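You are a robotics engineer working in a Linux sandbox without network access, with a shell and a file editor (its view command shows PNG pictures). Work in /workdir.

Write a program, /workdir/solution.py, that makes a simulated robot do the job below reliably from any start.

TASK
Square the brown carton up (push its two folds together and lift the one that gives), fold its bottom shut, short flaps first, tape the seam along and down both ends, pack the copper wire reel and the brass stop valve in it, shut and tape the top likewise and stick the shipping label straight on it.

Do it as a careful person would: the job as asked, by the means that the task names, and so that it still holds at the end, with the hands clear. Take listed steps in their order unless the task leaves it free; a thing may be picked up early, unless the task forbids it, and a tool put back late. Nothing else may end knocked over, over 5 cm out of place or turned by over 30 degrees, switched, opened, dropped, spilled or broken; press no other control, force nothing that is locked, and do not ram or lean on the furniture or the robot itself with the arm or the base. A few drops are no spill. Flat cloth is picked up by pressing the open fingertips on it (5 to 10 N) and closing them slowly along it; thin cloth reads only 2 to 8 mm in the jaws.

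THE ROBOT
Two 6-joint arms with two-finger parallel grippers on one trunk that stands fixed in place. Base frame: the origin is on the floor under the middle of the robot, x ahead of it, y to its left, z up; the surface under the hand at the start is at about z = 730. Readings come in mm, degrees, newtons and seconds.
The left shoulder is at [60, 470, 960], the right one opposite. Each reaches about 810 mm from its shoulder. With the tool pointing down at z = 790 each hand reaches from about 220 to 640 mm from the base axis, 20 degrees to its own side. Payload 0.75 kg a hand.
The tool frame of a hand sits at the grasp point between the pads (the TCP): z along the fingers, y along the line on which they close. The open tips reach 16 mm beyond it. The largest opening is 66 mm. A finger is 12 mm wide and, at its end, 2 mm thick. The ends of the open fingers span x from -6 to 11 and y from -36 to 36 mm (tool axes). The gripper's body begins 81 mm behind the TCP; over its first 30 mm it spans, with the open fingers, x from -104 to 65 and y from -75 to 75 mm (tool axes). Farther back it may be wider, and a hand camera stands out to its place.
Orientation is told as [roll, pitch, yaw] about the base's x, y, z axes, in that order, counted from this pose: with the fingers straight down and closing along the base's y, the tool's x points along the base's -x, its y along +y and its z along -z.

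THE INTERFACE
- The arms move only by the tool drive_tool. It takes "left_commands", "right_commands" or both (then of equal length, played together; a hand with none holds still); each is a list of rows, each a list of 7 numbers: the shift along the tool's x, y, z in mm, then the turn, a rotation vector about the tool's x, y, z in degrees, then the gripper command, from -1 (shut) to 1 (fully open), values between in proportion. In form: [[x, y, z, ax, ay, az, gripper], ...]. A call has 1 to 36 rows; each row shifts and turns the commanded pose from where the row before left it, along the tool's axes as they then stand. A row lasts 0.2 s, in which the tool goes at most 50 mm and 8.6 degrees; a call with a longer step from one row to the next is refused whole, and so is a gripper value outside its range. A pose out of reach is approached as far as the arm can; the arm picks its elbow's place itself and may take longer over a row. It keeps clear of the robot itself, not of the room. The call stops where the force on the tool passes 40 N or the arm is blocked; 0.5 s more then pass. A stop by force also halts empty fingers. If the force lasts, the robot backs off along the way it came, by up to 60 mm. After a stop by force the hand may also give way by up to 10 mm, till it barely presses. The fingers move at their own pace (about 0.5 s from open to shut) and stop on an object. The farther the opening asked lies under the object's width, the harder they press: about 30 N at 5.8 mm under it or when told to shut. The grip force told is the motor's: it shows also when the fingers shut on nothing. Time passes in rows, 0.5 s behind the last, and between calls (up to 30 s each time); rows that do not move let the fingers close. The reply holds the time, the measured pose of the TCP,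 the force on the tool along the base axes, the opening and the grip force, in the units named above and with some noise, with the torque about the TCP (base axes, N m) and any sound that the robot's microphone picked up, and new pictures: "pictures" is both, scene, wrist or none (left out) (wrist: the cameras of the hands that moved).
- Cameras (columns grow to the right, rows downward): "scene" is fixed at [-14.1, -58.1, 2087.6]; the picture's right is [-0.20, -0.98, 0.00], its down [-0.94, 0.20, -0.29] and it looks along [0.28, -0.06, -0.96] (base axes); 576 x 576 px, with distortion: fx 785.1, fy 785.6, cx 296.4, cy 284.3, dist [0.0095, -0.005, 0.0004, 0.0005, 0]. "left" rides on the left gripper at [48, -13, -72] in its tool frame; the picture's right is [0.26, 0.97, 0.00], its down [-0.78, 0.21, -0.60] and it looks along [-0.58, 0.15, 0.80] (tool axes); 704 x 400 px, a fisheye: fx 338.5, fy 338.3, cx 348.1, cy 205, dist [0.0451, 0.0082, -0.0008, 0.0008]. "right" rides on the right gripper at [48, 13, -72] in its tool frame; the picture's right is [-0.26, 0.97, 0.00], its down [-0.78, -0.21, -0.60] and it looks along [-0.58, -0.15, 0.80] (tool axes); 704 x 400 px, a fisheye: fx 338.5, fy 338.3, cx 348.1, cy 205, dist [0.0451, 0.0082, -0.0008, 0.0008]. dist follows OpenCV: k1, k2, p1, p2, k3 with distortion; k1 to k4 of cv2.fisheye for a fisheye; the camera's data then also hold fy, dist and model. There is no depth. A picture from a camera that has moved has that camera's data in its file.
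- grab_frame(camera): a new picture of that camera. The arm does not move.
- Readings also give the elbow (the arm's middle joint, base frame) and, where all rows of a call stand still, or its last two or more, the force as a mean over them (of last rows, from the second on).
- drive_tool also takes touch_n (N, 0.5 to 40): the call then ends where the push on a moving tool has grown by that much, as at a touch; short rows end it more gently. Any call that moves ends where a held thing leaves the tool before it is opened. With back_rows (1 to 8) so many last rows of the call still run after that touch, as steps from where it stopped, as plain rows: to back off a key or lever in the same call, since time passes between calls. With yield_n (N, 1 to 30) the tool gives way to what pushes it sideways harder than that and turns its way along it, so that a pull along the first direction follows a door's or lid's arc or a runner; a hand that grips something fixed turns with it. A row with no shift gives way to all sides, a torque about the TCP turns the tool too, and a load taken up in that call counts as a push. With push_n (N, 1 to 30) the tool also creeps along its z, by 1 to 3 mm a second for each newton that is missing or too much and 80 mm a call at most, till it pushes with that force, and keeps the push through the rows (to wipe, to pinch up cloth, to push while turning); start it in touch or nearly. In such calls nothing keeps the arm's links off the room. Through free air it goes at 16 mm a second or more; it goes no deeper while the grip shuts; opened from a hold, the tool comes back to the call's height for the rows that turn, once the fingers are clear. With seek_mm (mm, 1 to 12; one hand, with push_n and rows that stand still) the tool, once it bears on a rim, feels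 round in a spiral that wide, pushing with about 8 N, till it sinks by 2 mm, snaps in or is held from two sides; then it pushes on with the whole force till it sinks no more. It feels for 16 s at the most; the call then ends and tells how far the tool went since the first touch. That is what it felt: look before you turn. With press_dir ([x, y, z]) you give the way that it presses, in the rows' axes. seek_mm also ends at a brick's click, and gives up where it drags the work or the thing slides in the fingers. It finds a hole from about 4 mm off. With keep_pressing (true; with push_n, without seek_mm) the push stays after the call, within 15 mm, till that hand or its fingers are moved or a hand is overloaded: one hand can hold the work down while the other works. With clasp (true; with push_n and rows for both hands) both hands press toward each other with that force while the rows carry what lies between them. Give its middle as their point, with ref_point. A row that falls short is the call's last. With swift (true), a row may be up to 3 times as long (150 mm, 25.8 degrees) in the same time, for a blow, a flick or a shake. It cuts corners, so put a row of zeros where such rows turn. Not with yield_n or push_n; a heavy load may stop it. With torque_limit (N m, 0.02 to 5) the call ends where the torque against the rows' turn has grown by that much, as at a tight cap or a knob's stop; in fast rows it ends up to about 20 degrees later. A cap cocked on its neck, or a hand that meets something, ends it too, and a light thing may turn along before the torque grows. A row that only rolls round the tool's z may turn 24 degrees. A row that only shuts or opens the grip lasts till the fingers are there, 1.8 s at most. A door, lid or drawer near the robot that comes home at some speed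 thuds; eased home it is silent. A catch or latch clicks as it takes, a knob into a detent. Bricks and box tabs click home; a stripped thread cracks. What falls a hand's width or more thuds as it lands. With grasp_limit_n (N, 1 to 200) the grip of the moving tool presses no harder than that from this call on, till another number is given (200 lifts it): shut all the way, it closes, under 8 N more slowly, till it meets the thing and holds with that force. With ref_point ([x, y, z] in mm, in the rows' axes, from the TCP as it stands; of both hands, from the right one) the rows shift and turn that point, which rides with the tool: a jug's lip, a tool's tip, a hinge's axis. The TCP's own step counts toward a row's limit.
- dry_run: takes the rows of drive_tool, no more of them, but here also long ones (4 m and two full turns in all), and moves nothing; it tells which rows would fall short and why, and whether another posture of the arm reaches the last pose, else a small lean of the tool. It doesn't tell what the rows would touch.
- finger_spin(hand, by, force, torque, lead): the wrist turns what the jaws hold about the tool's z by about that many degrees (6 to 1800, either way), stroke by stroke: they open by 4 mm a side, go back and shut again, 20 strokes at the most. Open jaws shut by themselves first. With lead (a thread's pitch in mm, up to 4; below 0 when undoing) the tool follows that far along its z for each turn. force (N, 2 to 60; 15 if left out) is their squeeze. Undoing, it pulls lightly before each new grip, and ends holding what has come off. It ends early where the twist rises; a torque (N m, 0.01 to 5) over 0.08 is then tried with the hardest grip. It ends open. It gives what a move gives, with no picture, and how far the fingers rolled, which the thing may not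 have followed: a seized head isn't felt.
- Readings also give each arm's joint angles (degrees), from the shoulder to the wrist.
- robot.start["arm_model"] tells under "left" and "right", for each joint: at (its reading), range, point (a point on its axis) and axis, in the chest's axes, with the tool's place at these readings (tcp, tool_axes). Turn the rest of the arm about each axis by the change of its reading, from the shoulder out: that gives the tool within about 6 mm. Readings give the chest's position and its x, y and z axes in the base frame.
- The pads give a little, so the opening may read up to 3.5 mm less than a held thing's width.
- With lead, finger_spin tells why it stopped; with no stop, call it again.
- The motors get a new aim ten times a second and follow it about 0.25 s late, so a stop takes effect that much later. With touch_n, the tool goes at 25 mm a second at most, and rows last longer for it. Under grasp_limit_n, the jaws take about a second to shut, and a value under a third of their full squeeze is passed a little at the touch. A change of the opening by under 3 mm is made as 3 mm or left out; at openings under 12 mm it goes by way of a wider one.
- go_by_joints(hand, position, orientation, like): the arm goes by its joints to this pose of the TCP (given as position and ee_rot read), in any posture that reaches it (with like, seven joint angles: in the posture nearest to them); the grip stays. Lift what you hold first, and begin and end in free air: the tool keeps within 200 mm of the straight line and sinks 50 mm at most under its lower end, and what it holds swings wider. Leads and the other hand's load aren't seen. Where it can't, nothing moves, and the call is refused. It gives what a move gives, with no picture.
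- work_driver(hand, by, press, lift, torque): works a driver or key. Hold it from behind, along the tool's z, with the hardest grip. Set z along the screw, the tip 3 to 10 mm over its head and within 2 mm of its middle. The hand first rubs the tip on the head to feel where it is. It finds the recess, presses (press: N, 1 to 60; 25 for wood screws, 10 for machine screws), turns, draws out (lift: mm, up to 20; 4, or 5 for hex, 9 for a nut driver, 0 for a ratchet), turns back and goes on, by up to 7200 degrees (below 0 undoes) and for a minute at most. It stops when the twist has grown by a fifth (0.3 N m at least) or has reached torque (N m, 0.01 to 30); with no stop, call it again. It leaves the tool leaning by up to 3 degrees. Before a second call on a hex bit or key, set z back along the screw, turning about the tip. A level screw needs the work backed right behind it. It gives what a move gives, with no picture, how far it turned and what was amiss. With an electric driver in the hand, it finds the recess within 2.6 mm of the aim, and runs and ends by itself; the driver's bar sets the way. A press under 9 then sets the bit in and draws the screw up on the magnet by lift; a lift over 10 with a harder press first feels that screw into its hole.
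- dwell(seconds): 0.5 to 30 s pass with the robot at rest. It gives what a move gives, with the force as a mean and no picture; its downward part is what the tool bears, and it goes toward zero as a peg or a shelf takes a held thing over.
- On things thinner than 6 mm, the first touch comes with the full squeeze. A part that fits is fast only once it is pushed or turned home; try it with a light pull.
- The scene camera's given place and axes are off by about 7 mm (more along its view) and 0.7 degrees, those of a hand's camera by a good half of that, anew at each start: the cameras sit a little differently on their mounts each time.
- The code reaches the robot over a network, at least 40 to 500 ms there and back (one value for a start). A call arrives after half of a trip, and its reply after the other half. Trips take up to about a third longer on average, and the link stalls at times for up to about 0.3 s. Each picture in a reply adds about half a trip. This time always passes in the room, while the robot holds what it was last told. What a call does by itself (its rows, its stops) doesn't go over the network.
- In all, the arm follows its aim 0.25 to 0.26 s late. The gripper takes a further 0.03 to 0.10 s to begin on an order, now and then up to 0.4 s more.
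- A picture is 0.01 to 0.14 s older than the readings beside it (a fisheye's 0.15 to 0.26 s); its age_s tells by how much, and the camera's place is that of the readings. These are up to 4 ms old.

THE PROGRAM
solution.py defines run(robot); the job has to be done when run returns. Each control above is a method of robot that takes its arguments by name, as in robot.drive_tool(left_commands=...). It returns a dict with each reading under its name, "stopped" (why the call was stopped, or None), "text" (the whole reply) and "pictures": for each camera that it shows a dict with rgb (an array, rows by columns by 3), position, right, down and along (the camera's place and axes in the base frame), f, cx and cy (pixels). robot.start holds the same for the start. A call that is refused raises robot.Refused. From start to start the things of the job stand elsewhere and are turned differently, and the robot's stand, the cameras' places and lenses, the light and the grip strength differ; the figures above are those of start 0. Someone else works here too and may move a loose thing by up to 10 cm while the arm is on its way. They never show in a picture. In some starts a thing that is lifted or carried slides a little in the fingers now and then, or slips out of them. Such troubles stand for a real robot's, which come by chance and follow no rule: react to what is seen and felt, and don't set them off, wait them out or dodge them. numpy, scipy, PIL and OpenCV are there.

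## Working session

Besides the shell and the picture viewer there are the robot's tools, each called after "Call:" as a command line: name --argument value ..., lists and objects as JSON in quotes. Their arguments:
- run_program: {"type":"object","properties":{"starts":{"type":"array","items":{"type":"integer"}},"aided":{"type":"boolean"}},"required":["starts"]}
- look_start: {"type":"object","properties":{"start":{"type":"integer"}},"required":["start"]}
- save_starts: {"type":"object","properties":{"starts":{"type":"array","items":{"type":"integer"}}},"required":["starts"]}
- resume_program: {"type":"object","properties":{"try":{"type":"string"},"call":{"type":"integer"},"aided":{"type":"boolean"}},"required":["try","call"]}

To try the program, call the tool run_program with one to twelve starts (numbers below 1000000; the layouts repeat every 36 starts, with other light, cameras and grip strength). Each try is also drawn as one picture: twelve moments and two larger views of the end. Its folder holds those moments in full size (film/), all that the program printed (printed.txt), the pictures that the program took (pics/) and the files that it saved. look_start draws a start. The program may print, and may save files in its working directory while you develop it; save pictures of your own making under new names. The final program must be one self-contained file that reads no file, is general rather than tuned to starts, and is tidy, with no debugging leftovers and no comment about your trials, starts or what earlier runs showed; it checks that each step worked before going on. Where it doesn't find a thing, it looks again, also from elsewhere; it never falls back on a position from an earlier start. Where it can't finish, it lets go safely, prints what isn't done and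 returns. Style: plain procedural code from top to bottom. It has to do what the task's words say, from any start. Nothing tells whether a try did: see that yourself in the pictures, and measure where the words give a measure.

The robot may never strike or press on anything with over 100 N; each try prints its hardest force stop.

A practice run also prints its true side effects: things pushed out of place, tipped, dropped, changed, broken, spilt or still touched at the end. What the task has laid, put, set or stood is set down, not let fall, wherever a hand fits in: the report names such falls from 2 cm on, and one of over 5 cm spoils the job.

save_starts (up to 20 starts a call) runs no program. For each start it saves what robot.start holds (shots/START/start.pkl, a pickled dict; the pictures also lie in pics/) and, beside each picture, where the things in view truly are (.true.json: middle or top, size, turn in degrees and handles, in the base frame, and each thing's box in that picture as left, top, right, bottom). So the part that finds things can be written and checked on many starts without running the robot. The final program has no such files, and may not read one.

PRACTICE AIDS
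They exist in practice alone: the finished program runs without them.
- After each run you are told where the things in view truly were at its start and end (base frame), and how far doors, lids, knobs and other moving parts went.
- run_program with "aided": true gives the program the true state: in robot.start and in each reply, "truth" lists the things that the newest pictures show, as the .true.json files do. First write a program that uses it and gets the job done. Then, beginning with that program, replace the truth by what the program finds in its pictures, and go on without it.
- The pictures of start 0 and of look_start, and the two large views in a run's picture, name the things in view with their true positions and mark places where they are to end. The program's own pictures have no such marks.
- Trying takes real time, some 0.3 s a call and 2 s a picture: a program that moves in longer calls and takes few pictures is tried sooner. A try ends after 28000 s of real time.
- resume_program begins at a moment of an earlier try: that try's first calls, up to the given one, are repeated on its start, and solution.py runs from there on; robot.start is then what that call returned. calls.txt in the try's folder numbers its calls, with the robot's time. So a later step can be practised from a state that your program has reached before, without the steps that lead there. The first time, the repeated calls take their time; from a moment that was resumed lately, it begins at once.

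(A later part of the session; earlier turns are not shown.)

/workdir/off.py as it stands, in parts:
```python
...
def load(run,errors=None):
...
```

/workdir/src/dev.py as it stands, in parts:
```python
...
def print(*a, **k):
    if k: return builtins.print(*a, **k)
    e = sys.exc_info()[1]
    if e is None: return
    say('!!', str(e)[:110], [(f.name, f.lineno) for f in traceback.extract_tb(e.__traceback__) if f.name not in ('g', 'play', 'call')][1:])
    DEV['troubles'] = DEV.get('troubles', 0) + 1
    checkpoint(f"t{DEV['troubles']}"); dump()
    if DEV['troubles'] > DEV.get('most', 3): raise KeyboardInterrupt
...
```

```bash
cd /workdir; cat src/c_find.py src/e_look.py
```

```text
# ---------------------------------------------------------------- finding things
# A shape is a list of marks (cue, weight, points, tangents) in the thing's own axes, and the solids that hide them.
# A place is (x, y, z, yaw).

def sample(picture, pixels):
    flat = pixels.reshape(-1, 2).astype(np.float32)
    padded = np.resize(flat, (len(flat) // 1000 + 1, 1000, 2))
    values = cv2.remap(picture, padded, None, cv2.INTER_LINEAR)
    return values.reshape(-1, *picture.shape[2:])[:len(flat)].reshape(pixels.shape[:-1] + picture.shape[2:])


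def brightness(view):
    return np.log(cv2.GaussianBlur(view["rgb"].astype(np.float32), (0, 0), 0.7) + 8)


def learn_colours(views):
    """Notes the table's colour in each camera; all colours are judged against it."""
    points = grid(np.arange(300, 640, 10), np.arange(-560, 300, 10), [TABLE])
    for camera in (*HANDS, "scene"):
        colours = [sample(brightness(view), project(view, points))[sample(view["free"], project(view, points)) > 0]
                   for view in views if view["camera"] == camera]
        STATE[camera + " colour"] = np.median(np.vstack(colours), 0)


def ramp(value, start, end):
    return np.clip((value - start) / (end - start), 0, 1)


def edge_map(view):
    """Thin edges, each as the cosine and sine of twice its direction."""
    gx, gy = (cv2.Sobel(brightness(view), cv2.CV_32F, k, 1 - k, scale=1 / 8) for k in (1, 0))
    twice = np.dstack([(gy * gy - gx * gx).mean(2), -2 * (gx * gy).mean(2)])
    power = norm(twice) + 1e-12
    angle = np.arctan2(twice[..., 1], twice[..., 0]) / 2
    here, across = np.dstack(np.indices(power.shape)[::-1]), np.dstack([-np.sin(angle), np.cos(angle)])
    crest = (power >= sample(power, here + across)) & (power > sample(power, here - across)) & (view["free"] > 0)
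    return twice * (crest / (power + 0.012**2))[..., None]


def cue_at(view, cue, blur, pixels):
    """How far the pixels show a cue, blurred over so many pixels. The maps are kept as bytes."""
    maps, blurred = view["maps"], view.setdefault("blurred", {})
    if not maps:
        r, g, b = np.moveaxis(brightness(view) - STATE[view["camera"] + " colour"], -1, 0)
        grey, light = ramp(b - r, 0.2, 0.35), ramp((r + g + b) / 3, 0, 0.2)
        cues = dict(red=ramp(r - g, 0.15, 0.35), yellow=ramp(g - b, 0.08, 0.22), grey=grey, white=grey * light,
                    dark=grey * (1 - light), edge=edge_map(view))
        maps.update({name: np.round(127 * values).astype(np.int8) for name, values in cues.items()})
    if (cue, blur) not in blurred:
        smooth = cv2.GaussianBlur(maps[cue] / np.float32(127), (0, 0), blur)
        blurred[cue, blur] = (128.5 + 127 * (np.tanh(3.5 * blur * smooth) if cue == "edge" else smooth)).astype(np.uint8)
    return sample(blurred[cue, blur], pixels) / np.float32(127) - 128 / 127


def hidden(points, eye, solids):
    covered = np.zeros(len(points), bool)
    for middle, axes, half in solids:
        start, way = (points - middle) @ axes, (eye - points) @ axes + 1e-9
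        bounds = np.sort([(0.4 - half - start) / way, (half - 0.4 - start) / way], axis=0)
        covered |= np.maximum(bounds[0].max(1), 0) < np.minimum(bounds[1].min(1), 1)
    return covered


def agreement(views, shape, places, blur):
    """How well the views show a shape at each of the places, from 0 to 1; the blur is in mm."""
    marks, solids = shape
    middle = places.mean(0)
    turns = Rotation.from_rotvec(places[:, 3:] * Z, degrees=True).as_matrix().transpose(0, 2, 1)
    sums = np.zeros((len(marks), 2, len(places)))
    for view in views:
        eye = (view["pose"][0] - middle[:3]) @ rot(Z, middle[3])
        for k, (cue, _, points, tangents) in enumerate(marks):
            seen = ~hidden(points, eye, solids)
            if not seen.any():
                continue
            spots = points[seen] @ turns + places[:, None, :3]
            pixels = project(view, spots)
            scale = view["f"] / norm(eye - points.mean(0))
            value = cue_at(view, cue, 1.5 ** round(np.log(max(blur * scale, 1)) / np.log(1.5)), pixels)
            if tangents is not None:
                u, v = np.moveaxis(unit(project(view, spots + tangents[seen] @ turns) - pixels + 1e-9), -1, 0)
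                value = value[..., 0] * (u * u - v * v) + value[..., 1] * 2 * u * v
            weight = sample(view["free"], pixels) * scale / len(points)
            sums[k] += (weight * value).sum(1), weight.sum(1)
    weights = np.array([mark[1] for mark in marks])
    return weights @ (sums[:, 0] / (sums[:, 1] + 0.15)) / weights[weights > 0].sum()


def refine(views, shape, place, step, turn):
    """Climbs from a place to the best one near it, in ever finer steps."""
    while True:
        for _ in range(4):
            places = place + grid([0, -1, 1], [0, -1, 1], [0], [0, -1, 1]) * [step, step, 0, turn]
            scores = agreement(views, shape, places, step)
            place = places[scores.argmax()]
            if scores.argmax() == 0:
                break
        if step < 0.6:
            return place, scores.max()
        step, turn = step / 2, turn / 2


def search(views, shape, near, span, swing, step=8):
    """The best place for a shape within span (x, y) and swing of a given one, and its score."""
    turn = min(25, np.degrees(1.3 * step / max(norm(mark[2][:, :2]).max() for mark in shape[0])))
    steps = [np.arange(-(reach // k), reach // k + 1) * k for reach, k in zip([*span, swing], (step, step, turn))]
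    shifts = grid(steps[0], steps[1], [0], [0])
    places = [near + shifts + [0, 0, 0, yaw] for yaw in steps[2]]
    sparse = [(cue, weight, points[::3], None if tangents is None else tangents[::3])
              for cue, weight, points, tangents in shape[0]], shape[1]
    scores = np.hstack([agreement(views, sparse, batch, step / 2) for batch in places])
    places, found = np.vstack(places), []
    for _ in range(3):
        best = places[scores.argmax()]
        found.append(refine(views, shape, best, step / 2, turn / 2 * (swing > 0)))
        scores[norm((places - best) * [1, 1, 0, step / turn]) < 2.5 * step] = -1
    return max(found, key=lambda pair: pair[1])


def patch(cue, weight, xs, ys, z):
    return cue, weight, grid(xs, ys, [z]), None


def ring(cue, weight, radius, z, middle=(0, 0)):
    angles = np.arange(0, 360, 15)
    tangents = heading(angles + 90) if cue == "edge" else None
    return cue, weight, radius * heading(angles) + [*middle, z], tangents


def lines(weight, segments, pitch=8):
    counts = [max(1, round(norm(np.subtract(b, a)) / pitch)) for a, b in segments]
    points = [np.linspace(a, b, 2 * n + 1)[1::2] for (a, b), n in zip(segments, counts)]
    return "edge", weight, np.vstack(points), np.repeat([unit(np.subtract(b, a)) for a, b in segments], counts, 0)


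def rectangle(x0, x1, y0, y1, z):
    corners = [(x0, y0, z), (x1, y0, z), (x1, y1, z), (x0, y1, z)]
    return list(zip(corners, corners[1:] + corners[:1]))


def turned(marks, turn, shift=0):
    return [(cue, weight, points @ turn.T + shift, None if tangents is None else tangents @ turn.T)
            for cue, weight, points, tangents in marks]


def stop_valve(roll):
    """The valve, rolled about its length toward +y; its place is then midway between its foot and its wheel."""
    wheel = turned([ring("red", 3, 14, 25), ring("red", -2, 24, 25), ring("edge", 2, 16, 25)], rot(X, -roll))
    ends = np.r_[-33:-18:4, 21:36:4]
    brass = [patch("yellow", 3, ends, [-7, 0, 7], 5), patch("yellow", -2, ends, [-26, 26], 5)]
    return turned(wheel + brass, np.eye(3), [0, -8 * (roll > 0), 14]), []


def flat_carton():
    """The flat carton: x from its left fold at -112 to its right one at 262."""
    cuts, creases = [((-112, -47, 6), (-112, 47, 6)), ((262, -51, 13), (262, 51, 13))], [((40, -47, 13), (40, 47, 13))]
    for s in (1, -1):
        for (x0, z0), (x1, z1), hinge in (((-108, 8), (38, 13), 47), ((43, 13), (258.5, 13), 51)):
            corners = [(x, s * y, z) for x, y, z in ((x0, hinge, z0), (x0, hinge + 76, z0), (x1, hinge + 76, z1),
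                                                     (x1, hinge, z1))]
            cuts += zip(corners, corners[1:])
            creases.append((corners[0], corners[3]))
    return [lines(3, cuts), lines(1, creases)], []


LABEL_MARGIN = np.r_[-35:-31:2, 33:37:2]
SHAPES = {
    "flat carton": flat_carton(),
    "reel": ([ring("grey", 1, 12, 38), ring("grey", 2, 22, 38), ring("grey", -2, 35, 38), ring("edge", 3, 27, 38),
              ring("red", 1, 5, 17)], []),
    "valve": stop_valve(0),
    "gun": ([ring("red", 2, 30, 53, (36, 8)), ring("yellow", 1, 46, 53, (36, 8)), ring("red", -1, 46, 53, (36, 8)),
             ring("edge", 2, 37.5, 53, (36, 8)), ring("edge", 1, 55, 53, (36, 8)), ring("edge", 1, 12.5, 53, (141, -51)),
             patch("red", 2, np.arange(-145, -30, 10), [-22, -13], 45), lines(1, rectangle(-152, -25, -27, -8, 44))], []),
    "label": ([patch("white", 2, LABEL_MARGIN, np.arange(-50, 55, 10), 75), lines(3, rectangle(-38, 38, -57, 57, 75)),
               patch("dark", 1, [-48, 48], np.arange(-15, 75, 8), 75), patch("dark", 1, np.arange(-40, 45, 8), [68], 75),
               patch("white", -1, np.arange(-40, 45, 8), [-66, 66], 75)], []),
}
ROLLED_VALVE = [stop_valve(60), stop_valve(88)]  # on another flat of its nuts, and on its wheel
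TOPPLED_REEL = [patch(cue, 1, [-10, 0, 10], [-13, 13], 40) for cue in ("red", "yellow")], []
HANGING_LABEL = turned([  # x runs from the fingertips along the label, which droops
    patch("white", 2, np.arange(20, 95, 10), LABEL_MARGIN, 0), lines(3, rectangle(5, 99, -38, 38, 0)[:3]),
    patch("white", -1, np.arange(20, 95, 10), [-48, 48], 0)], rot(Y, 36)), []
REGIONS = {  # where to search first: the middle, and how far from it in x, y and yaw
    "flat carton": ((430, -100, TABLE, -90), (170, 230), 50), "gun": ((480, -470, TABLE, 0), (180, 270), 50),
    "reel": ((420, 150, TABLE, 0), (220, 320), 0), "valve": ((420, 150, TABLE, 0), (220, 320), 90),
    "label": ((530, 150, TABLE, -90), (180, 240), 60),
}


# ---------------------------------------------------------------- looking

SURVEY = [[29, -12, 131, 108, 23, 11], [24, 30, 73, 25, 72, -91], [49, 9, 107, -51, 64, -85], [25, -17, 131, -52, 46, -83],
          [-11, -8, 107, 32, 74, -26], [-43, 1, 130, 68, 97, -23], [-1, 18, 76, 39, 93, 32], [22, 34, 54, 3, 83, 34],
          [36, 36, 52, 27, 88, 44]]
ASIDE = [0, -10, 95, 0, 85, 0]
LEAST_SCORE = {"flat carton": 0.27, "reel": 0.5, "valve": 0.5, "gun": 0.42, "label": 0.5}
SMALL_SHIFT = 16
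CARTON = {}  # the standing carton: its place, waist, shear, the angles of its upper flaps, whether it is lying or taped


def look_around(swing=0):
    """Pictures of the whole table from all sides; swing turns the first joint, for other views than before."""
    views = []
    for k, q in enumerate(np.add(SURVEY, swing * np.eye(6)[0])):
        if min(gap(*outline(hand, q), obstacles()) for hand in HANDS) > 20:
            travel(q, q)
            views += photograph(*HANDS, *["scene"] * (k in (4, 5)))
    return views


def viewpoint(hand, target, eyes):
    """Joint angles at which a hand's camera looks at the target between the open jaws, from the first eye that it can."""
    lens, sight = np.array([48, -13 * SIDE[hand], -72]), frame([-0.44, 0.11 * SIDE[hand], 0.91], X)
    turns = [(target + eye, frame(-eye, -Z) @ rot(Z, roll) @ sight.T) for eye in eyes for roll in (0, 30, -30, 60, -60, 180)]
    pose = choose([(eye - axes @ lens, axes) for eye, axes in turns],
                  lambda pose: margins(hand, [pose], 66, obstacles()), "to look from")
    return entry(hand, [pose])


def look_at(target, swing=0, hands=HANDS, height=230):
    """Pictures of a place by the hands, each from the side of its shoulder, and by the scene camera."""
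    goals = {}
    for hand in hands:
        home = heading(azimuth(SHOULDER[hand][0] - target) - SIDE[hand] * swing)
        goals[hand] = viewpoint(hand, target, [reach * home + height * Z for reach in (170, 220, 280, 340, 420, 500)])
        set_jaws(hand, 66, 0)
    travel(**goals)
    return photograph(*hands, "scene")


def spot(name, views):
    """Searches the views for a thing, first where it was, and notes where it is. One view cannot tell how the valve lies."""
    views = [dict(view, free=blot(view["free"].copy(), view, corners(ROOM.get("carton", ())))) for view in views]
    middle, span, swing = REGIONS[name]
    searches = [(THINGS[name], (16, 16), 90 if name == "valve" else 10), (THINGS[name], (110, 110), swing)] if name in THINGS else []
    postures = [False, True] if name == "valve" and len(views) > 1 else [name in ROLLED]
    found = []
    for near, span, swing in searches + [(np.array(middle, float), span, swing)]:
        found += [(*search(views, shape, near, span, 180 if rolled else swing, 9 if name in GOODS else 11), rolled)
                  for rolled in postures for shape in (ROLLED_VALVE if rolled else [SHAPES[name]])]
        place, score, rolled = max(found, key=lambda match: match[1])
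        if score > max(LEAST_SCORE[name] + 0.12, 0.45):
            break
    STATE["score"] = score
    if score > LEAST_SCORE[name]:
        note(name, place)
        (ROLLED.add if rolled else ROLLED.discard)(name)
    return score > LEAST_SCORE[name]


def find(name, views):
    """Where a thing is, by these views or else by more."""
    if not spot(name, views) and not any(spot(name, look_around(swing)) for swing in (-8, 8)):
        raise Trouble(f"the {name} is nowhere to be seen")
    return THINGS[name]


def displacement(name, views):
    """How far from its noted place the views show a thing. Only a small one is taken on trust."""
    before = THINGS[name]
    if spot(name, views) and norm(THINGS[name][:2] - before[:2]) < SMALL_SHIFT:
        return norm(THINGS[name][:2] - before[:2])
    note(name, before)
    return np.inf


def plates(waist, shear, flaps, lying=False):
    """The wall, the upper flap and the lower flap of each side, in the carton's own axes."""
    sides = []
    for side, angle in enumerate(flaps):
        hinge, inward = side_of(np.zeros(4), waist, side, shear)
        length, height = (146, 93) if side < 2 else (216, 101)
        sides.append([solid(hinge - height / 2 * Z, (4, length + 8, height), frame(Z, inward))])
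        for start, up, bend in ((hinge, Z, angle), (hinge - height * Z, -Z, 0 if waist == UPSIDE_DOWN else 90)):
            along = cos(bend) * up + sin(bend) * inward
            sides[-1].append(solid(start + 38 * along, (4, length, 76), frame(along, cos(bend) * inward - sin(bend) * up)))
    turn = rot(Y, -90 * lying)
    return [[(turn @ (middle - waist * Z) + (114 if lying else waist) * Z, turn @ axes, half) for middle, axes, half in side]
            for side in sides]


def note_carton(**found):
    CARTON.update(found)
    place = CARTON["place"]
    blocks = sum(plates(CARTON["waist"], CARTON["shear"], CARTON["flaps"], CARTON["lying"]), [])
    ROOM["carton"] = [(own(place, middle), rot(Z, place[3]) @ axes, half) for middle, axes, half in blocks]


def carton_shape(state, only=None):
    """The edges of the carton's plates; of one upper flap only, if a side is named."""
    sides = plates(state["waist"], state["shear"], state["flaps"], state["lying"])
    segments = [middle + (np.array(segment)[:, ::-1] * half) @ axes.T
                for middle, axes, half in (sum(sides, []) if only is None else sides[only][1:2])
                for face in (1, -1) for segment in rectangle(-1, 1, -1, 1, face)[:4 if only is None else 3]]
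    solids = [(middle, axes, half + 0.3) for middle, axes, half in sum(sides, [])]
    if state["taped"] and not state["lying"] and only is None:
        segments += rectangle(-114, 114, -24, 24, state["waist"] + 53.5)[::2]
        solids.append(solid((state["waist"] + 50) * Z, (240, 20, 12)))
    return [lines(1, segments, 12 if only is None else 6)], solids


def measure_carton(views, sides=()):
    """Fits the carton's place, its shear and the angles of some upper flaps to the views; tells whether it is there."""
    def best(expected, changes, shape_for, blur):
        scores = [agreement(views, shape_for(expected + change), state["place"][None], blur)[0] for change in changes]
        return expected + changes[np.argmax(scores - 0.002 * np.abs(changes))]

    state = dict(CARTON, flaps=CARTON["flaps"].copy())
    state["place"], score = max((search(views, carton_shape(state), state["place"], *extent)
                                 for extent in (((16, 16), 8), ((110, 110), 20, 11))), key=lambda pair: pair[1])
    for coarse, blur in ((True, 2), (False, 0.8)):
        if state["shear"]:
            state["shear"] = best(state["shear"], np.arange(-24, 25, 3) if coarse else np.arange(-4, 5),
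                                  lambda shear: carton_shape(dict(state, shear=shear)), blur)
        for side in sides:
            changes = np.arange(-45, 142, 3) - state["flaps"][side] if coarse else np.arange(-4, 5)
            state["flaps"][side] = best(state["flaps"][side], changes, lambda angle: carton_shape(
                dict(state, flaps=np.where(np.arange(4) == side, angle, state["flaps"])), side), blur)
        state["place"], score = refine(views, carton_shape(state), state["place"], 2 * blur, blur)
    STATE["score"] = score
    if score > 0.22:
        note_carton(**state)
    return score > 0.22


def measure_held_carton(views):
    """The hand that holds the flaps shut has drawn the carton a little across the seam: finds by how much."""
    places = np.array([shifted(CARTON["place"], y * Y) + [0, 0, 0, turn]
                       for y, turn in grid(np.arange(-16, 9), np.arange(-4, 4.1, 0.5))])
    scores = agreement(views, carton_shape(CARTON), places, 1.5)
    note_carton(place=places[scores.argmax()])
    STATE["score"] = scores.max()
    return scores.max() > 0.22


def look_at_carton(*sides):
    for swing in (0, 25, -20):
        views = look_at(own(CARTON["place"], (CARTON["waist"] + 50) * Z), swing)
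        if measure_carton(views, sides):
            return views
    raise Trouble("the carton is not as it should be")


def look_inside():
    """The places of the goods that are not on the table, as far as they stand or lie in the open carton."""
    shapes = {"reel": [(TOPPLED_REEL, 180, 0.77), (SHAPES["reel"], 0, 0.5)],
              "valve": [(shape, 180, 0.6) for shape in ROLLED_VALVE] + [(SHAPES["valve"], 90, 0.5)]}
    place, found = CARTON["place"], {}
    for x in (0, -40, 30):
        missing = set(GOODS) - set(ROOM) - set(found)
        if not missing:
            break
        set_jaws(RIGHT, 66, 0)
        travel(ASIDE, viewpoint(RIGHT, place[:3], grid([x], [-10, -40], [300, 330])))
        views = photograph(RIGHT)
        for name in missing:
            for shape, swing, least in shapes[name]:
                foot, score = search(views, shape, place + [0, 0, 6, 0], (85, 55), swing, 9)
                STATE["score " + name] = max(score, STATE.get("score " + name, 0) * (shape is not shapes[name][0][0]))
                if score > least:
                    found[name] = foot
    return found


def look_at_ends():
    """Pictures of both end walls of the carton."""
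    views, place = [], CARTON["place"]
    for s in (1, -1):
        eyes = [rot(Z, place[3]) @ [s * x, -y, z] for x, y, z in ((90, 120, 130), (70, 150, 160), (60, 200, 200), (50, 260, 220))]
        travel(right=viewpoint(RIGHT, own(place, [114 * s, 0, CARTON["waist"] + 20]), eyes))
        views += photograph(RIGHT)
    return views


def tape_shown(views, tail):
    """Whether the views show tape, against the card beside it, all along the seam and so far down both ends."""
    top = CARTON["waist"] + 52.5
    seam = [((x, 0, top), Z) for x in range(-104, 105, 13)] + [((114 * s, 0, top - z), s * X) for s in (1, -1) for z in (10, 29, tail)]
    points, normals = (np.array(part, float) for part in zip(*seam))
    spots = own(CARTON["place"], points[:, None] + np.array([-12, 12, -42, 42])[:, None] * Y)
    contrast = np.zeros(len(points))
    for view in views:
        pixels = project(view, spots)
        facing = (unit(view["pose"][0] - spots[:, 0]) * (normals @ rot(Z, CARTON["place"][3]).T)).sum(1) > 0.25
        warmth = sample(brightness(view), pixels) @ [1, 0, -1]
        seen = facing & sample(view["free"], pixels).all(1)
        contrast = np.maximum(contrast, seen * (warmth[:, :2].min(1) - warmth[:, 2:].mean(1)))
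    STATE["contrast"] = contrast
    return contrast.min() > 0.07
```

```bash
cd /workdir; cat src/dev.py; cat t50.py; cat t16.py; tail -60 runs/102_start10/say.txt | cut -c1-200
```

```text
# ================================================================ DEV
import sys, builtins, pickle, glob, os, time, traceback, base64, zlib
np.set_printoptions(precision=0, suppress=True, linewidth=200)
DEV = {'log': [], 'truth': {}, 'moves': 0, 'marks': [], 'cases': [], 'stop': None, 'resume': None}
def say(*a): print(*a, file=open('say.txt', 'a'))
_call = call
def _note(r, control):
    for t in r.get('truth') or []:
        o = DEV['truth'].get(t['name']); held = [ARM[h].get('held') for h in HANDS]
        if o and t['name'] in NAMES.values() and not any(NAMES.get(n) == t['name'] for n in held) and o.get('call') == DEV['moves'] - 1 and norm(np.subtract(t['centre'], o['centre'])) > 8:
            near = min(norm(np.array(STATE['reply'][h + '_position']) - t['centre']) for h in HANDS)
            if t['name'] != 'brown carton' or min(ARM[h]['jaws'] for h in HANDS) > 60: say(f"!! moved #{DEV['moves']} {t['name']} {o['centre']} {o['yaw']} -> {t['centre']} {t['yaw']} tilt {t['tilt']} hand {near:.0f}")
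    for t in r.get('truth') or []: DEV['truth'][t['name'].replace('brown carton ', '')] = dict(t, call=DEV['moves'], t=r.get('time_s', STATE.get('reply', r).get('time_s')))
    DEV['log'].append(dict({k: v for k, v in r.items() if k not in ('pictures', 'arm_model')}, control=control, arm={h: dict(ARM[h]) for h in HANDS}, errors=STATE.get('errors'),
                           carton=pickle.loads(pickle.dumps(CARTON)), pics={k: {a: b for a, b in v.items() if a != 'rgb'} for k, v in (r.get('pictures') or {}).items()}))
def call(control, **arguments):
    r = _call(control, **arguments)
    DEV['moves'] += 1
    _note(r, control)
    if r.get('stopped') or (r.get('heard') or '').replace('rip', '').strip(', ') or 'out of reach' in r.get('text', ''): say(f"   #{DEV['moves']} t{r['time_s']}", (r.get('stopped') or '')[:120], r.get('heard') or '', *[l for l in r['text'].split('\n') if 'out of reach' in l])
    return r
def twist(): return np.array(STATE['reply']['right_ft_torque']) @ forward(RIGHT, joints(RIGHT))[1][:, 2]
def T(n): return DEV['truth'][n]
def dump():
    pickle.dump({k: DEV[k] for k in ('log', 'marks', 'cases', 'truth')}, open('log.pkl', 'wb'))
def checkpoint(tag):
    s = {k: v for k, v in STATE.items() if k not in ('robot', 'reply')}
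    pickle.dump(dict(STATE=s, ARM=ARM, ROOM=ROOM, THINGS=THINGS, CARTON=CARTON, ROLLED=ROLLED, truth=DEV['truth'], moves=DEV['moves'], tag=tag), open(f'cp_{tag}.pkl', 'wb'))
    say(f"== {tag} call {DEV['moves']} t{STATE['reply']['time_s']}")
def restore(robot, blob):
    d = pickle.loads(zlib.decompress(base64.b64decode(blob)))
    STATE.update(d['STATE'], robot=robot, reply=robot.start)
    for k, v in (('ARM', ARM), ('ROOM', ROOM), ('THINGS', THINGS), ('CARTON', CARTON)): v.clear(); v.update(d[k])
    DEV.update(truth=d['truth'], moves=d['moves']); ROLLED.update(d.get('ROLLED', ()))
    if CARTON: CARTON.setdefault('taped', False)
    return d['tag']
NAMES = {'flat carton': 'brown carton', 'gun': 'red tape gun', 'reel': 'copper wire reel', 'valve': 'brass stop valve', 'label': 'shipping label'}
def true_carton(tr=None, state=None):
    tr = tr or DEV['truth']; state = state or CARTON
    f, b = np.array(tr['brown carton']['centre']), np.array(tr['back wall']['centre']); O = (f + b) / 2
    end = 'bottom' if state['waist'] == UPSIDE_DOWN else 'top'
    if state['lying']: return dict(place=np.r_[O[:2], TABLE, wrap(azimuth(f - b) - 90, 180)], shear=0, flaps=np.full(4, 90.), z=O[2])
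    yaw = wrap(tr['brown carton']['yaw'], 180); flaps = np.zeros(4)
    for n in ('left', 'right', 'front', 'back'):
        t = tr.get(f'{n} {end} flap')
        if t is None: continue
        d = (t['pivot'] - O) @ rot(Z, yaw); flaps[int(d[0] < 0) if n in ('left', 'right') else 2 + int(d[1] < 0)] = t['now']
    return dict(place=np.r_[O[:2], TABLE, yaw], shear=wrap(azimuth(f - b) - yaw - 90, 180), flaps=flaps, z=O[2])
def brief(c): return f"{c['place'][[0, 1]].round(1).tolist()} yaw {c['place'][3]:.1f} sh {c['shear']:.0f} fl {np.array(c['flaps'])}" + (f" z{c['z'] - TABLE:.0f}" if 'z' in c else '')
_measure = globals().get('measure_carton')
def measure_carton(views, sides=()):
    ok = _measure(views, sides); o = f"   seen {ok} {brief(CARTON)} sc {STATE.get('score', 0):.2f}"
    if DEV['truth']:
        t = true_carton(); o += f" err {(CARTON['place'] - t['place'])[[0, 1, 3]].round(1).tolist()} true sh {t['shear']:.0f} {t['flaps']} z{t['z'] - TABLE:.0f}"
    say(o); return ok
_held = measure_held_carton
def measure_held_carton(views):
    before = CARTON['place']; ok = _held(views); t = true_carton() if DEV['truth'] else CARTON
    say(f"   seen held {ok} {(CARTON['place'] - before)[[0, 1, 3]].round(1).tolist()} sc {STATE['score']:.2f} err {(CARTON['place'] - t['place'])[[0, 1, 3]].round(1).tolist()}"); return ok
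_spot = spot
def spot(name, views):
    ok = _spot(name, views); t = DEV['truth'].get(NAMES[name])
    say(f"   spot {name}{' ROLLED' * (name in ROLLED)} {ok and THINGS[name][[0, 1, 3]]}", f"err {np.r_[THINGS[name][:2] - t['centre'][:2], wrap(THINGS[name][3] - t['yaw'], 180)].round(1).tolist()}" if ok and t else '', f"sc {STATE.get('score', 0):.2f}")
    return ok
_search = search
def search(*a, **k):
    r = _search(*a, **k); STATE['score'] = r[1]; return r
_roomiest = roomiest
def roomiest(*a):
    r = _roomiest(*a); STATE['margin'] = r[1]; return r
def traced(name, after=lambda r, *a: ''):
    f = globals()[name]
    def g(*a, **k):
        r = f(*a, **k); say(f"   {name} #{DEV['moves']}", after(r, *a)); return r
    globals()[name] = g
traced('work_place', lambda r, *a: f"{r[[0, 1, 3]]} m{STATE['margin']:.0f}")
traced('squaring_place', lambda r, *a: f"{r[[0, 1, 3]]} m{STATE['margin']:.0f}")
traced('standing_place', lambda r, *a: f"{r[[0, 1, 3]]} m{STATE['margin']:.0f}")
traced('packing_place', lambda r, *a: f"{r[[0, 1, 3]]} m{STATE['margin']:.0f}")
traced('relay_place', lambda r, *a: f"{r if r is None else r[[0, 1, 3]]} m{STATE['margin']:.0f}")
traced('tape_shown', lambda r, *a: (100 * STATE['contrast']))
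traced('stick_label', lambda r, *a: f"{STATE['label'][0].round(1).tolist()} sc {STATE['label'][1]:.2f} true {T('shipping label')['centre']} {T('shipping label')['yaw']}" if DEV['truth'] else STATE['label'])
STEPS[-1] = (STEPS[-1][0], stick_label)
traced('peel_label', lambda r, *a: f"{np.round(STATE[chr(108) + 'abel' + chr(39) + 's hold'], 1).tolist()} sc {STATE['score']:.2f}")
STEPS[-2] = (STEPS[-2][0], peel_label)
traced('span', lambda r: f"{r:.1f}")
traced('feel_table', lambda r, *a: STATE['errors'][[8, 26]].round(1).tolist())
for _n in ('slide', 'take_gun', 'lay_strip', 'put_gun_back', 'pick', 'set_down', 'carry'): traced(_n, lambda r, *a: f"w {opening(LEFT)} {opening(RIGHT)}")
traced('look_inside', lambda r, *a: f"{ {k: ((v - CARTON['place'])[:3] @ rot(Z, CARTON['place'][3]))[:2].round().tolist() + [round(v[3])] for k, v in r.items()} } {[round(STATE.get('score ' + n, 0), 2) for n in ('reel', 'valve')]} true {[(T(NAMES[n])['centre'], T(NAMES[n])['tilt']) for n in ('reel', 'valve')] if DEV['truth'] else ''}")
_let_go = let_go
traced('press_on_wall', lambda r, *a: f"T{twist():.2f} w{opening(RIGHT)} {STATE['sounds']}")
def print(*a, **k):
    if k: return builtins.print(*a, **k)
    e = sys.exc_info()[1]
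    if e is None: return
    say('!!', str(e)[:110], [(f.name, f.lineno) for f in traceback.extract_tb(e.__traceback__) if f.name not in ('g', 'play', 'call')][1:])
    DEV['troubles'] = DEV.get('troubles', 0) + 1
    checkpoint(f"t{DEV['troubles']}"); dump()
    if DEV['troubles'] > DEV.get('most', 3): raise KeyboardInterrupt
def run(robot):
    _note(robot.start, 'start')
    first = restore(robot, DEV['resume']) if DEV['resume'] else (wake(robot), 0)[1]
    try:
        if 'exp' in globals(): exp(first); raise KeyboardInterrupt
        if isinstance(first, str): first = STATE['step']; _let_go(); take_stock(0)
        for k, (words, step) in enumerate(STEPS):
            if k < first: continue
            STATE['step'] = k; checkpoint(k)
            if k == DEV['stop']: break
            if not accomplish(step): say('FAIL', words); break
        else: travel(ASIDE, ASIDE); checkpoint(len(STEPS))
    except BaseException as e: say('ERR', repr(e), [(f.name, f.lineno) for f in traceback.extract_tb(e.__traceback__)][1:]); checkpoint('err')
    finally: dump()
exec(open('/workdir/off.py').read())
np.set_printoptions(precision=0)
def gunrel(r):
    t=[t for t in r.get('truth') or [] if 'gun' in t['name']]
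    if not t or 'right_position' not in r or r['errors'] is None: return None
    STATE['reply']=r;adopt(r['errors']);p,ax=forward(RIGHT,joints(RIGHT));t=t[0]
    return t,(np.array(t['centre'])-p)@ax,[(np.array(h['centre'] if isinstance(h,dict) else h)-p)@ax for h in t.get('handles',[])]
if __name__=='__main__':
  reset()
  for run in sorted(glob.glob(f'/workdir/runs/{sys.argv[1]}*')):
    D=pickle.load(open(run+'/log.pkl','rb'));L=D['log']
    for line in open(run+'/say.txt'):
        if 'take_gun #' not in line: continue
        i=int(line.split('#')[1].split()[0]);o=f"{run[14:]:12} g{L[i]['right_gripper_force']}"
        k=i
        while L[k]['arm'][RIGHT]['held']=='gun':k-=1
        e=i
        while e<len(L)-1 and L[e+1]['arm'][RIGHT]['held']=='gun':e+=1
        for j in (k-1,k+1,i,i+1,i+12,e-8,e-3,e):
            g=gunrel(L[j]) if j<len(L) else None;o+=f" {g[1]}" if g else ' -'
        print(o)
  print(gunrel(L[i])[0])
exec(open('/workdir/off.py').read())
run=sys.argv[1];d=state(run,sys.argv[2]);V,_=load(run,d['STATE']['errors']);a,b=int(sys.argv[3]),int(sys.argv[4])
V=[v for v in V if a<=v['index']<=b];print([(v['index'],v['camera']) for v in V])
sheet([v['rgb'] if v['camera']!='scene' else cv2.resize(v['rgb'][130:380,80:520],(704,400)) for v in V],3,float(sys.argv[5]) if len(sys.argv)>5 else 0.7)
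   set_down #291 w 66.1 65.8
   look_inside #293 {'reel': [21.0, 40.0, 5]} [np.float64(0.65), 0] true [([419.0, -93.0, 755.0], 5), ([340.0, 173.0, 750.0], 0)]
   relay_place #293 [315.  67.   0.] m13
   spot valve [346. 170. -15.] err [5.8, -3.3, 7.0] sc 0.85
   spot valve [346. 170. -21.] err [5.8, -2.8, 1.1] sc 0.84
   pick #302 w 30.8 65.8
   relay_place #302 [315.  67.   0.] m13
   set_down #307 w 46.8 65.8
   spot valve [312.  68.  26.] err [4.6, -3.4, 10.9] sc 0.69
   spot valve [312.  68.  24.] err [5.2, -3.4, 8.9] sc 0.80
   pick #316 w 46.8 30.8
!! moved #321 brass stop valve [392.0, -168.0, 756.0] 64.0 -> [407.0, -174.0, 751.0] 61.0 tilt 60 hand 237
   set_down #321 w 46.8 46.8
   look_inside #323 {'reel': [21.0, 40.0, 5], 'valve': [6.0, -39.0, -126]} [np.float64(0.67), np.float64(0.65)] true [([419.0, -93.0, 755.0], 5), ([407.0, -174.0, 751.0], 60)]
   seen True [403.6, -138.5] yaw 5.4 sh 0 fl [  0.  -3. -31. -29.] sc 0.37 err [3.1, -3.5, -0.6] true sh -2 [  1.  -0. -26. -29.] z52
== 7 call 327 t881.5
!! moved #330 copper wire reel [419.0, -93.0, 755.0] 172.0 -> [409.0, -94.0, 755.0] 172.0 tilt 4 hand 138
!! moved #330 brass stop valve [407.0, -173.0, 751.0] 61.0 -> [399.0, -174.0, 751.0] 61.0 tilt 60 hand 122
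   #330 t901.6 stopped in row 2 (right hand): the held thing left the tool; the commanded pose is now the measured one 
   seen True [403.1, -138.0] yaw 5.4 sh 0 fl [  0.  87. -31. -29.] sc 0.42 err [4.1, -4.0, -0.6] true sh -2 [  1.  89. -26. -29.] z52
   #343 t940.2 stopped in row 3 (right hand): the held thing left the tool; the commanded pose is now the measured one 
   seen True [396.4, -140.0] yaw 5.1 sh 0 fl [ 90.  87. -31. -29.] sc 0.45 err [2.9, -3.5, -0.9] true sh -2 [ 91.  89. -26. -29.] z52
== 8 call 352 t957.1
   seen held True [0.3, -3.0, 1.5] sc 0.53 err [3.1, -3.5, -0.4]
   spot gun [ 509. -448.    2.] err [5.2, -2.0, -0.3] sc 0.76
   spot gun [ 510. -448.    2.] err [5.6, -2.0, -0.3] sc 0.74
   take_gun #370 w 0.0 21.6
   press_on_wall #378 T-0.78 w22.1 snaprip
   press_on_wall #389 T1.01 w23.8 rip, rip, rip, rip, riprip, rip, rip, riprip
   #392 t1080.0  snap
   lay_strip #394 w 0.0 23.2
   #395 t1094.7 stopped in row 13 (right hand): the held thing left the tool; the commanded pose is now the measured one thud
!! a move was cut short (stopped in row 13 (right hand): the held thing left the tool; the commanded pose is now  [('tape_seam', 1837), ('put_gun_back', 1775), ('approach', 1180), ('travel', 428), ('s
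== t2 call 397 t1096.7
   seen True [400.9, -145.0] yaw 7.5 sh 0 fl [90. 90. 90. 90.] sc 0.38 err [7.4, -3.5, -0.5] true sh -2 [92. 91. 90. 90.] z52
   spot label [ 511.  197. -108.] err [5.4, -4.2, -0.5] sc 0.85
   spot gun False  sc 0.31
   seen held True [0.8, -5.9, 1.5] sc 0.44 err [7.7, -3.9, -1.0]
   spot gun False  sc 0.29
   spot gun False  sc 0.28
!! the gun is not where it was [('tape_seam', 1835), ('take_gun', 1756), ('hover_over', 1747)]
== t3 call 446 t1207.5
   seen True [401.7, -150.9] yaw 9.8 sh 0 fl [90. 90. 90. 90.] sc 0.40 err [7.2, -2.9, -0.2] true sh -2 [92. 91. 90. 90.] z52
   spot label [ 511.  197. -108.] err [5.4, -4.2, -0.5] sc 0.85
   spot gun False  sc 0.29
   seen held True [1.0, -5.9, 2.0] sc 0.46 err [7.7, -3.3, -0.2]
   spot gun False  sc 0.32
   spot gun False  sc 0.28
!! the gun is not where it was [('tape_seam', 1835), ('take_gun', 1756), ('hover_over', 1747)]
== t4 call 495 t1331.3
   seen True [402.7, -156.8] yaw 12.0 sh 0 fl [90. 90. 90. 90.] sc 0.40 err [7.7, -2.8, 0.0] true sh -2 [92. 92. 90. 90.] z52
   spot label [ 511.  197. -109.] err [5.1, -3.9, -0.8] sc 0.84
   spot gun False  sc 0.27
   seen held True [0.8, -3.9, 1.0] sc 0.45 err [8.1, -3.2, 0.0]
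   spot gun False  sc 0.31
   spot gun False  sc 0.30
!! the gun is not where it was [('tape_seam', 1835), ('take_gun', 1756), ('hover_over', 1747)]
== t5 call 544 t1453.6
ERR KeyboardInterrupt() [('accomplish', 2028), ('print', 2149)]
== err call 544 t1453.6
```

```bash
cd /workdir; ls runs/102_start10 runs/102_start10/film; ls runs/102_start10/pics | tail -40; tail -30 runs/102_start10/printed.txt | cut -c1-300
```

```text
runs/102_start10:
calls.txt
cp_0.pkl
cp_1.pkl
cp_2.pkl
cp_3.pkl
cp_4.pkl
cp_5.pkl
cp_6.pkl
cp_7.pkl
cp_8.pkl
cp_err.pkl
cp_t1.pkl
cp_t2.pkl
cp_t3.pkl
cp_t4.pkl
cp_t5.pkl
film
film.png
log.pkl
pics
printed.txt
say.txt
solution.py

runs/102_start10/film:
00_0s.png
01_119s.png
02_196s.png
03_334s.png
04_496s.png
05_685s.png
06_849s.png
07_1078s.png
08_1198s.png
09_1332s.png
10_1388s.png
11_1455s.png
548_left.json
548_left.png
549_right.json
549_right.png
551_left.json
551_left.png
552_right.json
552_right.png
553_scene.json
553_scene.png
555_left.json
555_left.png
556_right.json
556_right.png
557_scene.json
557_scene.png
559_left.json
559_left.png
560_right.json
560_right.png
562_left.json
562_left.png
563_right.json
563_right.png
565_left.json
565_left.png
566_right.json
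566_right.png
572_right.json
572_right.png
573_scene.json
573_scene.png
574_left.json
574_left.png
576_right.json
576_right.png
578_right.json
578_right.png
579_scene.json
579_scene.png
```

View /workdir/runs/102_start10/film/08_1198s.png

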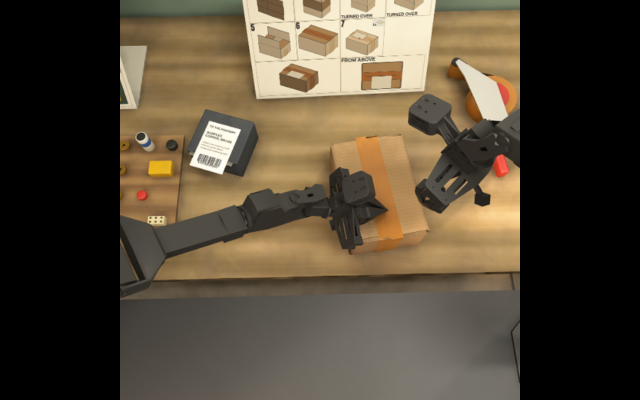

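```bash
cd /workdir; export OMP_NUM_THREADS=1 OPENBLAS_NUM_THREADS=1; cat off.py | head -60; python3 - <<'E'
import pickle
L=pickle.load(open('runs/102_start10/log.pkl','rb'))['log']
for i in (370,394,395,396,400,410,440):
    for t in L[i].get('truth') or []:
        if 'gun' in t['name']: print(i,t)
E
python3 t50.py 102
```

```text
"""offline helpers: exec this, then V=load(run)"""
import glob,json,pickle,sys,time
for f in sorted(glob.glob('/workdir/src/[a-z]_*.py')): exec(compile(open(f).read(),f,'exec'))
np.set_printoptions(precision=1,suppress=True,linewidth=200)
def reset():
    adopt(np.zeros(42))
    for h in HANDS: ARM[h].update(offset=np.zeros(6),jaws=66,**EMPTY)
def load(run,errors=None):
    reset();D=pickle.load(open(f'/workdir/runs/{run}/log.pkl','rb'));V=[];truth={};pics={}
    if errors is not None: adopt(errors)
    for f in sorted(glob.glob(f'/workdir/runs/{run}/pics/*.json')):
        if 'true' in f: continue
        c=json.load(open(f));pics[(f.split('_')[-1][:-5],*np.round(c['position'],1),c['age_s'])]=f[:-5]+'.png'
    for i,r in enumerate(D['log']):
        if 'left_position' in r: STATE['reply']=r
        for t in r.get('truth') or []: truth[t['name'].replace('brown carton ','')]=t
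        if r['control']!='grab_frame': continue
        for n,p in r['pics'].items():
            f=pics[(n,*np.round(p['position'],1),p['age_s'])]
            u,_,v=np.linalg.svd(np.column_stack([p['right'],p['down'],p['along']]))
            for h in HANDS: ARM[h]['carried']=r['arm'][h]['carried']
            V.append(settle_view(dict(p,rgb=cv2.imread(f)[:,:,::-1].copy(),camera=n,maps={},given=(np.array(p['position']),u@v),joints={h:read_joints(h) for h in HANDS},jaws={h:opening(h) for h in HANDS},file=f,index=i,truth=dict(truth))))
    return V,truth
def sheet(tiles,cols,scale=1,out='/workdir/v/m.png'):
    tiles=[np.dstack([t]*3) if t.ndim==2 else t for t in tiles]
    h=max(t.shape[0] for t in tiles);w=max(t.shape[1] for t in tiles);W=np.zeros((h*((len(tiles)+cols-1)//cols),w*cols,3),np.uint8)
    for k,t in enumerate(tiles): W[k//cols*h:k//cols*h+t.shape[0],k%cols*w:k%cols*w+t.shape[1]]=t
    cv2.imwrite(out,cv2.resize(W[:,:,::-1],None,fx=scale,fy=scale,interpolation=cv2.INTER_AREA))
def state(run,tag):
    d=pickle.load(open(sorted(glob.glob(f'/workdir/runs/{run}*'))[0]+f'/cp_{tag}.pkl','rb'));STATE.update(d['STATE'])
    for k,v in(('ARM',ARM),('ROOM',ROOM),('THINGS',THINGS),('CARTON',CARTON)): v.clear();v.update(d[k])
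    return d
_roomiest=roomiest
def roomiest(*a):
    r=_roomiest(*a);STATE['margin']=r[1];return r
370 {'name': 'red tape gun', 'centre': [492.0, -388.0, 999.0], 'size': [307.0, 125.0, 58.0], 'yaw': -9.0, 'tilt': 90, 'foot_top_z': [854.0, 1143.0], 'handles': [[409.0, -375.0, 1044.0]]}
394 {'name': 'red tape gun', 'centre': [196.0, -164.0, 1023.0], 'size': [307.0, 125.0, 58.0], 'yaw': 6.0, 'tilt': 90, 'foot_top_z': [858.0, 1188.0], 'handles': [[139.0, -170.0, 1099.0]]}
395 {'name': 'red tape gun', 'centre': [603.0, -440.0, 758.0], 'size': [307.0, 125.0, 58.0], 'yaw': 9.0, 'tilt': 179, 'foot_top_z': [725.0, 792.0], 'handles': [[508.0, -438.0, 756.0]]}
396 {'name': 'red tape gun', 'centre': [602.0, -439.0, 757.0], 'size': [307.0, 125.0, 58.0], 'yaw': 9.0, 'tilt': 176, 'foot_top_z': [717.0, 798.0], 'handles': [[507.0, -438.0, 751.0]]}
400 {'name': 'red tape gun', 'centre': [602.0, -439.0, 757.0], 'size': [307.0, 125.0, 58.0], 'yaw': 9.0, 'tilt': 176, 'foot_top_z': [717.0, 798.0], 'handles': [[507.0, -438.0, 751.0]]}
440 {'name': 'red tape gun', 'centre': [602.0, -439.0, 757.0], 'size': [307.0, 125.0, 58.0], 'yaw': 9.0, 'tilt': 176, 'foot_top_z': [717.0, 798.0], 'handles': [[507.0, -438.0, 751.0]]}
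102_start10  g32.8 [-34.  22.   4.] [-35.  15.   9.] [-36.  15.   9.] [-38.  14.  10.] [-38.  16.   9.] [-40.  11.   8.] [-43.  10.   8.] [-40.  22.   5.]
102_start10  g32.7 [-34.  22.   5.] [-34.  15.   9.] [-34.  16.  10.] [-37.  15.  11.] [-36.  16.  10.] [-40.   9.   7.] [-279. -116.  -24.] [-276. -126.  -25.]
102_start12  g30.7 [-38.  19.   6.] [-37.  20.   7.] [-37.  20.   8.] [-34.  20.   8.] [-39.  20.   8.] [-42.  15.   7.] [-42.  15.   7.] [-43.  18.   6.]
102_start12  g30.5 [-39.  19.   4.] [-36.  19.   6.] [-37.  19.   6.] [-35.  20.   6.] [-39.  20.   5.] [-44.  13.   4.] [-44.  12.   4.] [-45.  19.   4.]
102_start20  g21.5 [-32.  17.   4.] [-34.  16.   7.] [-34.  16.   7.] [-36.  15.   8.] [-34.  26.   7.] [-51.  -3.   9.] [-55.   2.   9.] [-53.  17.   6.]
102_start20  g21.1 [-30.  18.   5.] [-31.  16.   7.] [-31.  16.   8.] [-34.  15.   8.] [-32.  26.   8.] [-45.   1.   9.] [-48.   5.   9.] [-46.  17.   6.]
102_start21  g28.6 [-29.  14.   5.] [-32.  16.   1.] [-32.  16.   0.] [-34.  15.   2.] [-36.  16.   5.] [-40.   8.   6.] [-39.   8.   2.] [-36.  14.   5.]
102_start21  g28.9 [-32.  14.   4.] [-34.  15.  -0.] [-33.  15.  -0.] [-36.  14.   2.] [-37.  16.   3.] [-40.   9.   4.] [-40.   8.   0.] [-37.  14.   4.]
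102_start22  g32.9 [-33.  18.   4.] [-35.  16.   6.] [-35.  16.   5.] [-36.  16.   6.] [-37.  17.   5.] [-37.  15.   4.] [-39.  11.   4.] [-38.  18.   6.]
102_start22  g33.1 [-32.  18.   2.] [-33.  16.   3.] [-34.  16.   3.] [-36.  15.   4.] [-36.  16.   4.] [-38.   9.   3.] [-40.   9.   4.] [-37.  19.   1.]
102_start23  g33.0 [-34.  10.   4.] [-32.  18.  -2.] [-33.  18.  -3.] [-33.  17.  -1.] [-34.  18.   3.] [-37.  13.   5.] [-38.  11.   6.] [-30.  14.   5.]
102_start23  g33.4 [-29.  14.   3.] [-31.  14.  -1.] [-31.  15.  -0.] [-35.  16.  -1.] [-37.  17.   1.] [-42.   9.   3.] [-42.  10.   4.] [-35.  14.   4.]
102_start24  g24.4 [-40.  20.   3.] [-39.  19.   8.] [-39.  19.   9.] [-37.  17.   8.] [-42.  18.   8.] [-48.   5.   5.] [-49.   5.   5.] [-52.  19.   4.]
102_start24  g23.9 [-41.  20.   5.] [-39.  19.   9.] [-39.  20.   9.] [-36.  18.  10.] [-42.  18.  10.] [-48.   5.   7.] [-49.   7.   8.] [-52.  20.   7.]
102_start25  g33.1 [-33.  17.   5.] [-34.  15.   6.] [-34.  15.   6.] [-36.  14.   7.] [-36.  16.   6.] [-37.  13.   5.] [-39.  11.   5.] [-37.  18.   6.]
102_start25  g32.8 [-34.  18.   4.] [-35.  15.   5.] [-35.  16.   6.] [-37.  14.   5.] [-36.  15.   5.] [-37.  14.   5.] [-40.   9.   5.] [-38.  17.   4.]
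102_start26  g21.9 [-38.  19.   4.] [-38.  19.   8.] [-38.  18.   8.] [-37.  18.   9.] [-33.  30.   9.] [-54.   0.   8.] [-57.   6.   9.] [-58.  20.   6.]
102_start26  g21.5 [-38.  19.   7.] [-39.  18.   9.] [-40.  18.   9.] [-38.  18.  10.] [-34.  30.  10.] [-51.   3.   9.] [-54.   6.   9.] [-55.  19.  10.]
102_start27  g22.3 [-42.  11.   5.] [-42.  22.   2.] [-41.  22.   2.] [-39.  25.   2.] [-34.  36.   1.] [-62.   0.   6.] [-62.  10.   6.] [-61.  12.   7.]
102_start27  g21.2 [-41.  11.   5.] [-40.  21.   2.] [-40.  21.   2.] [-38.  25.   0.] [-32.  35.   0.] [-61.   1.   4.] [-60.  10.   4.] [-60.  12.   6.]
102_start28  g32.7 [-32.  16.   4.] [-33.  16.   3.] [-33.  15.   3.] [-34.  13.   4.] [-37.  15.   4.] [-42.   7.   4.] [-41.   9.   3.] [-39.  16.   4.]
102_start28  g33.0 [-32.  16.   4.] [-33.  16.   5.] [-33.  15.   5.] [-36.  14.   4.] [-38.  15.   4.] [-41.  10.   4.] [-43.   8.   5.] [-41.  16.   7.]
102_start29  g32.8 [-42.  15.   5.] [-40.  20.   6.] [-40.  20.   6.] [-38.  20.   8.] [-41.  20.   7.] [-44.  14.   6.] [-45.  14.   6.] [-46.  16.   5.]
102_start29  g33.7 [-40.  16.   4.] [-38.  20.   5.] [-39.  20.   4.] [-35.  21.   6.] [-39.  21.   6.] [-44.  12.   5.] [-45.  14.   8.] [-46.  16.   5.]
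{'name': 'red tape gun', 'centre': [443.0, -367.0, 999.0], 'size': [307.0, 125.0, 58.0], 'yaw': 21.0, 'tilt': 90, 'foot_top_z': [854.0, 1144.0], 'handles': [[365.0, -398.0, 1044.0]]}
```

```bash
cd /workdir; export OMP_NUM_THREADS=1 OPENBLAS_NUM_THREADS=1; cat > t57.py <<'E'
import pickle,glob,sys,numpy as np
for run in sorted(glob.glob('/workdir/runs/10[0-9]*')+glob.glob('/workdir/runs/09[4-9]*')):
    try: L=pickle.load(open(run+'/log.pkl','rb'))['log']
    except Exception: continue
    held_since={}
    for i,r in enumerate(L):
        for h in ('left','right'):
            n=r['arm'][h].get('held')
            if n and (i==0 or not L[i-1]['arm'][h].get('held')): held_since[h]=(i,L[i-1].get('time_s'))
            if n and 'left the tool' in (r.get('stopped') or '') and h in r['stopped']:
                t=[t for t in r.get('truth') or [] if n in t['name']]
                print(run[14:],i,n,'held',round(r['time_s']-held_since[h][1],1),'s at',r[h+'_position'],'->',t and (t[0]['centre'],t[0]['yaw'],t[0]['tilt']))
E
python3 t57.py; grep -h "!! [a-z]" runs/10[12]*/say.txt | grep -v "moved" | cut -c1-150 | sort | uniq -c | sort -rn | head -30
```

```text
101_start10 254 valve held 2.6 s at [306.6, 63.7, 842.3] -> ([258.0, 83.0, 747.0], -121.0, 60)
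101_start16 299 valve held 2.0 s at [314.8, 66.3, 830.7] -> ([316.0, 67.0, 750.0], -129.0, 0)
      3 !! the valve is not where it was [('pack', 1868), ('pick', 1823), ('hover_over', 1692)]
      3 !! the gun is not where it was [('tape_seam', 1835), ('take_gun', 1756), ('hover_over', 1747)]
      2 !! there is no room to lift the gun [('tape_seam', 1780), ('take_gun', 1701), ('hover_over', 1684), ('way_for', 1697), ('best_lifting_way', 1175), ('c
      2 !! the right hand cannot get at the valve [('pack', 1923), ('pick', 1878), ('hover_over', 1735), ('way_for', 1874)]
      2 !! the label is not where it was [('peel_label', 1934), ('hover_over', 1747)]
      1 !! the tape does not pay out [('tape_seam', 1781), ('lay_strip', 1760)]
      1 !! the right hand cannot reach [ 473. -336.  828.] [('tape_seam', 1835), ('take_gun', 1768), ('go', 278)]
      1 !! the right hand cannot get at the valve [('pack', 1868), ('pick', 1823), ('hover_over', 1686), ('way_for', 1819)]
      1 !! the left hand cannot get at the reel [('pack', 1866), ('pass_on', 1852), ('pick', 1823), ('hover_over', 1684), ('way_for', 1819)]
      1 !! a move was cut short (stopped in row 8 (right hand): the held thing left the tool; the commanded pose is now t [('pack', 1923), ('pick', 1888), ('g
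      1 !! a move was cut short (stopped in row 7 (right hand): the held thing left the tool; the commanded pose is now t [('pack', 1868), ('pick', 1833), ('g
      1 !! a move was cut short (stopped in row 7 (right hand): the force on the tool passed its limit at 40 N (the readi [('take_stock', 2011), ('look_around
      1 !! a move was cut short (stopped in row 5 (right hand): the held thing left the tool; the commanded pose is now t [('pack', 1868), ('pick', 1833), ('g
      1 !! a move was cut short (stopped in row 4 (right hand): the force on the tool passed its limit at 40 N (the readi [('let_go', 1943), ('put_gun_back', 
      1 !! a move was cut short (stopped in row 33 (right hand): the held thing left the tool; the commanded pose is now  [('tape_seam', 1781), ('lay_strip', 
      1 !! a move was cut short (stopped in row 31 (right hand): the held thing left the tool; the commanded pose is now  [('tape_seam', 1835), ('take_gun', 1
      1 !! a move was cut short (stopped in row 3 (right hand): the force on the tool passed its limit at 40 N (the readi [('let_go', 1943), ('put_gun_back', 
      1 !! a move was cut short (stopped in row 29 (right hand): the held thing left the tool; the commanded pose is now  [('tape_seam', 1835), ('take_gun', 1
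      1 !! a move was cut short (stopped in row 24 (right hand): the held thing left the tool; the commanded pose is now  [('tape_seam', 1835), ('take_gun', 1
      1 !! a move was cut short (stopped in row 2 (right hand): the force on the tool passed its limit at 40 N (the readi [('let_go', 1943), ('put_gun_back', 
      1 !! a move was cut short (stopped in row 13 (right hand): the held thing left the tool; the commanded pose is now  [('tape_seam', 1837), ('put_gun_back
      1 !! a move was cut short (stopped in row 12 (right hand): the held thing left the tool; the commanded pose is now  [('tape_seam', 1780), ('take_gun', 1
      1 !! a move was cut short (stopped in row 11 (right hand): the force on the tool passed its limit at 40 N (the read [('tape_seam', 1781), ('lay_strip', 
      1 !! a move was cut short (out of reach) [('peel_label', 1938), ('go', 281)]Traceback (most recent call last):
  File "/workdir/t57.py", line 12, in <module>
    print(run[14:],i,n,'held',round(r['time_s']-held_since[h][1],1),'s at',r[h+'_position'],'->',t and (t[0]['centre'],t[0]['yaw'],t[0]['tilt']))
                                    ~~~~~~~~~~~^~~~~~~~~~~~~~~~~
TypeError: unsupported operand type(s) for -: 'float' and 'NoneType'
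```

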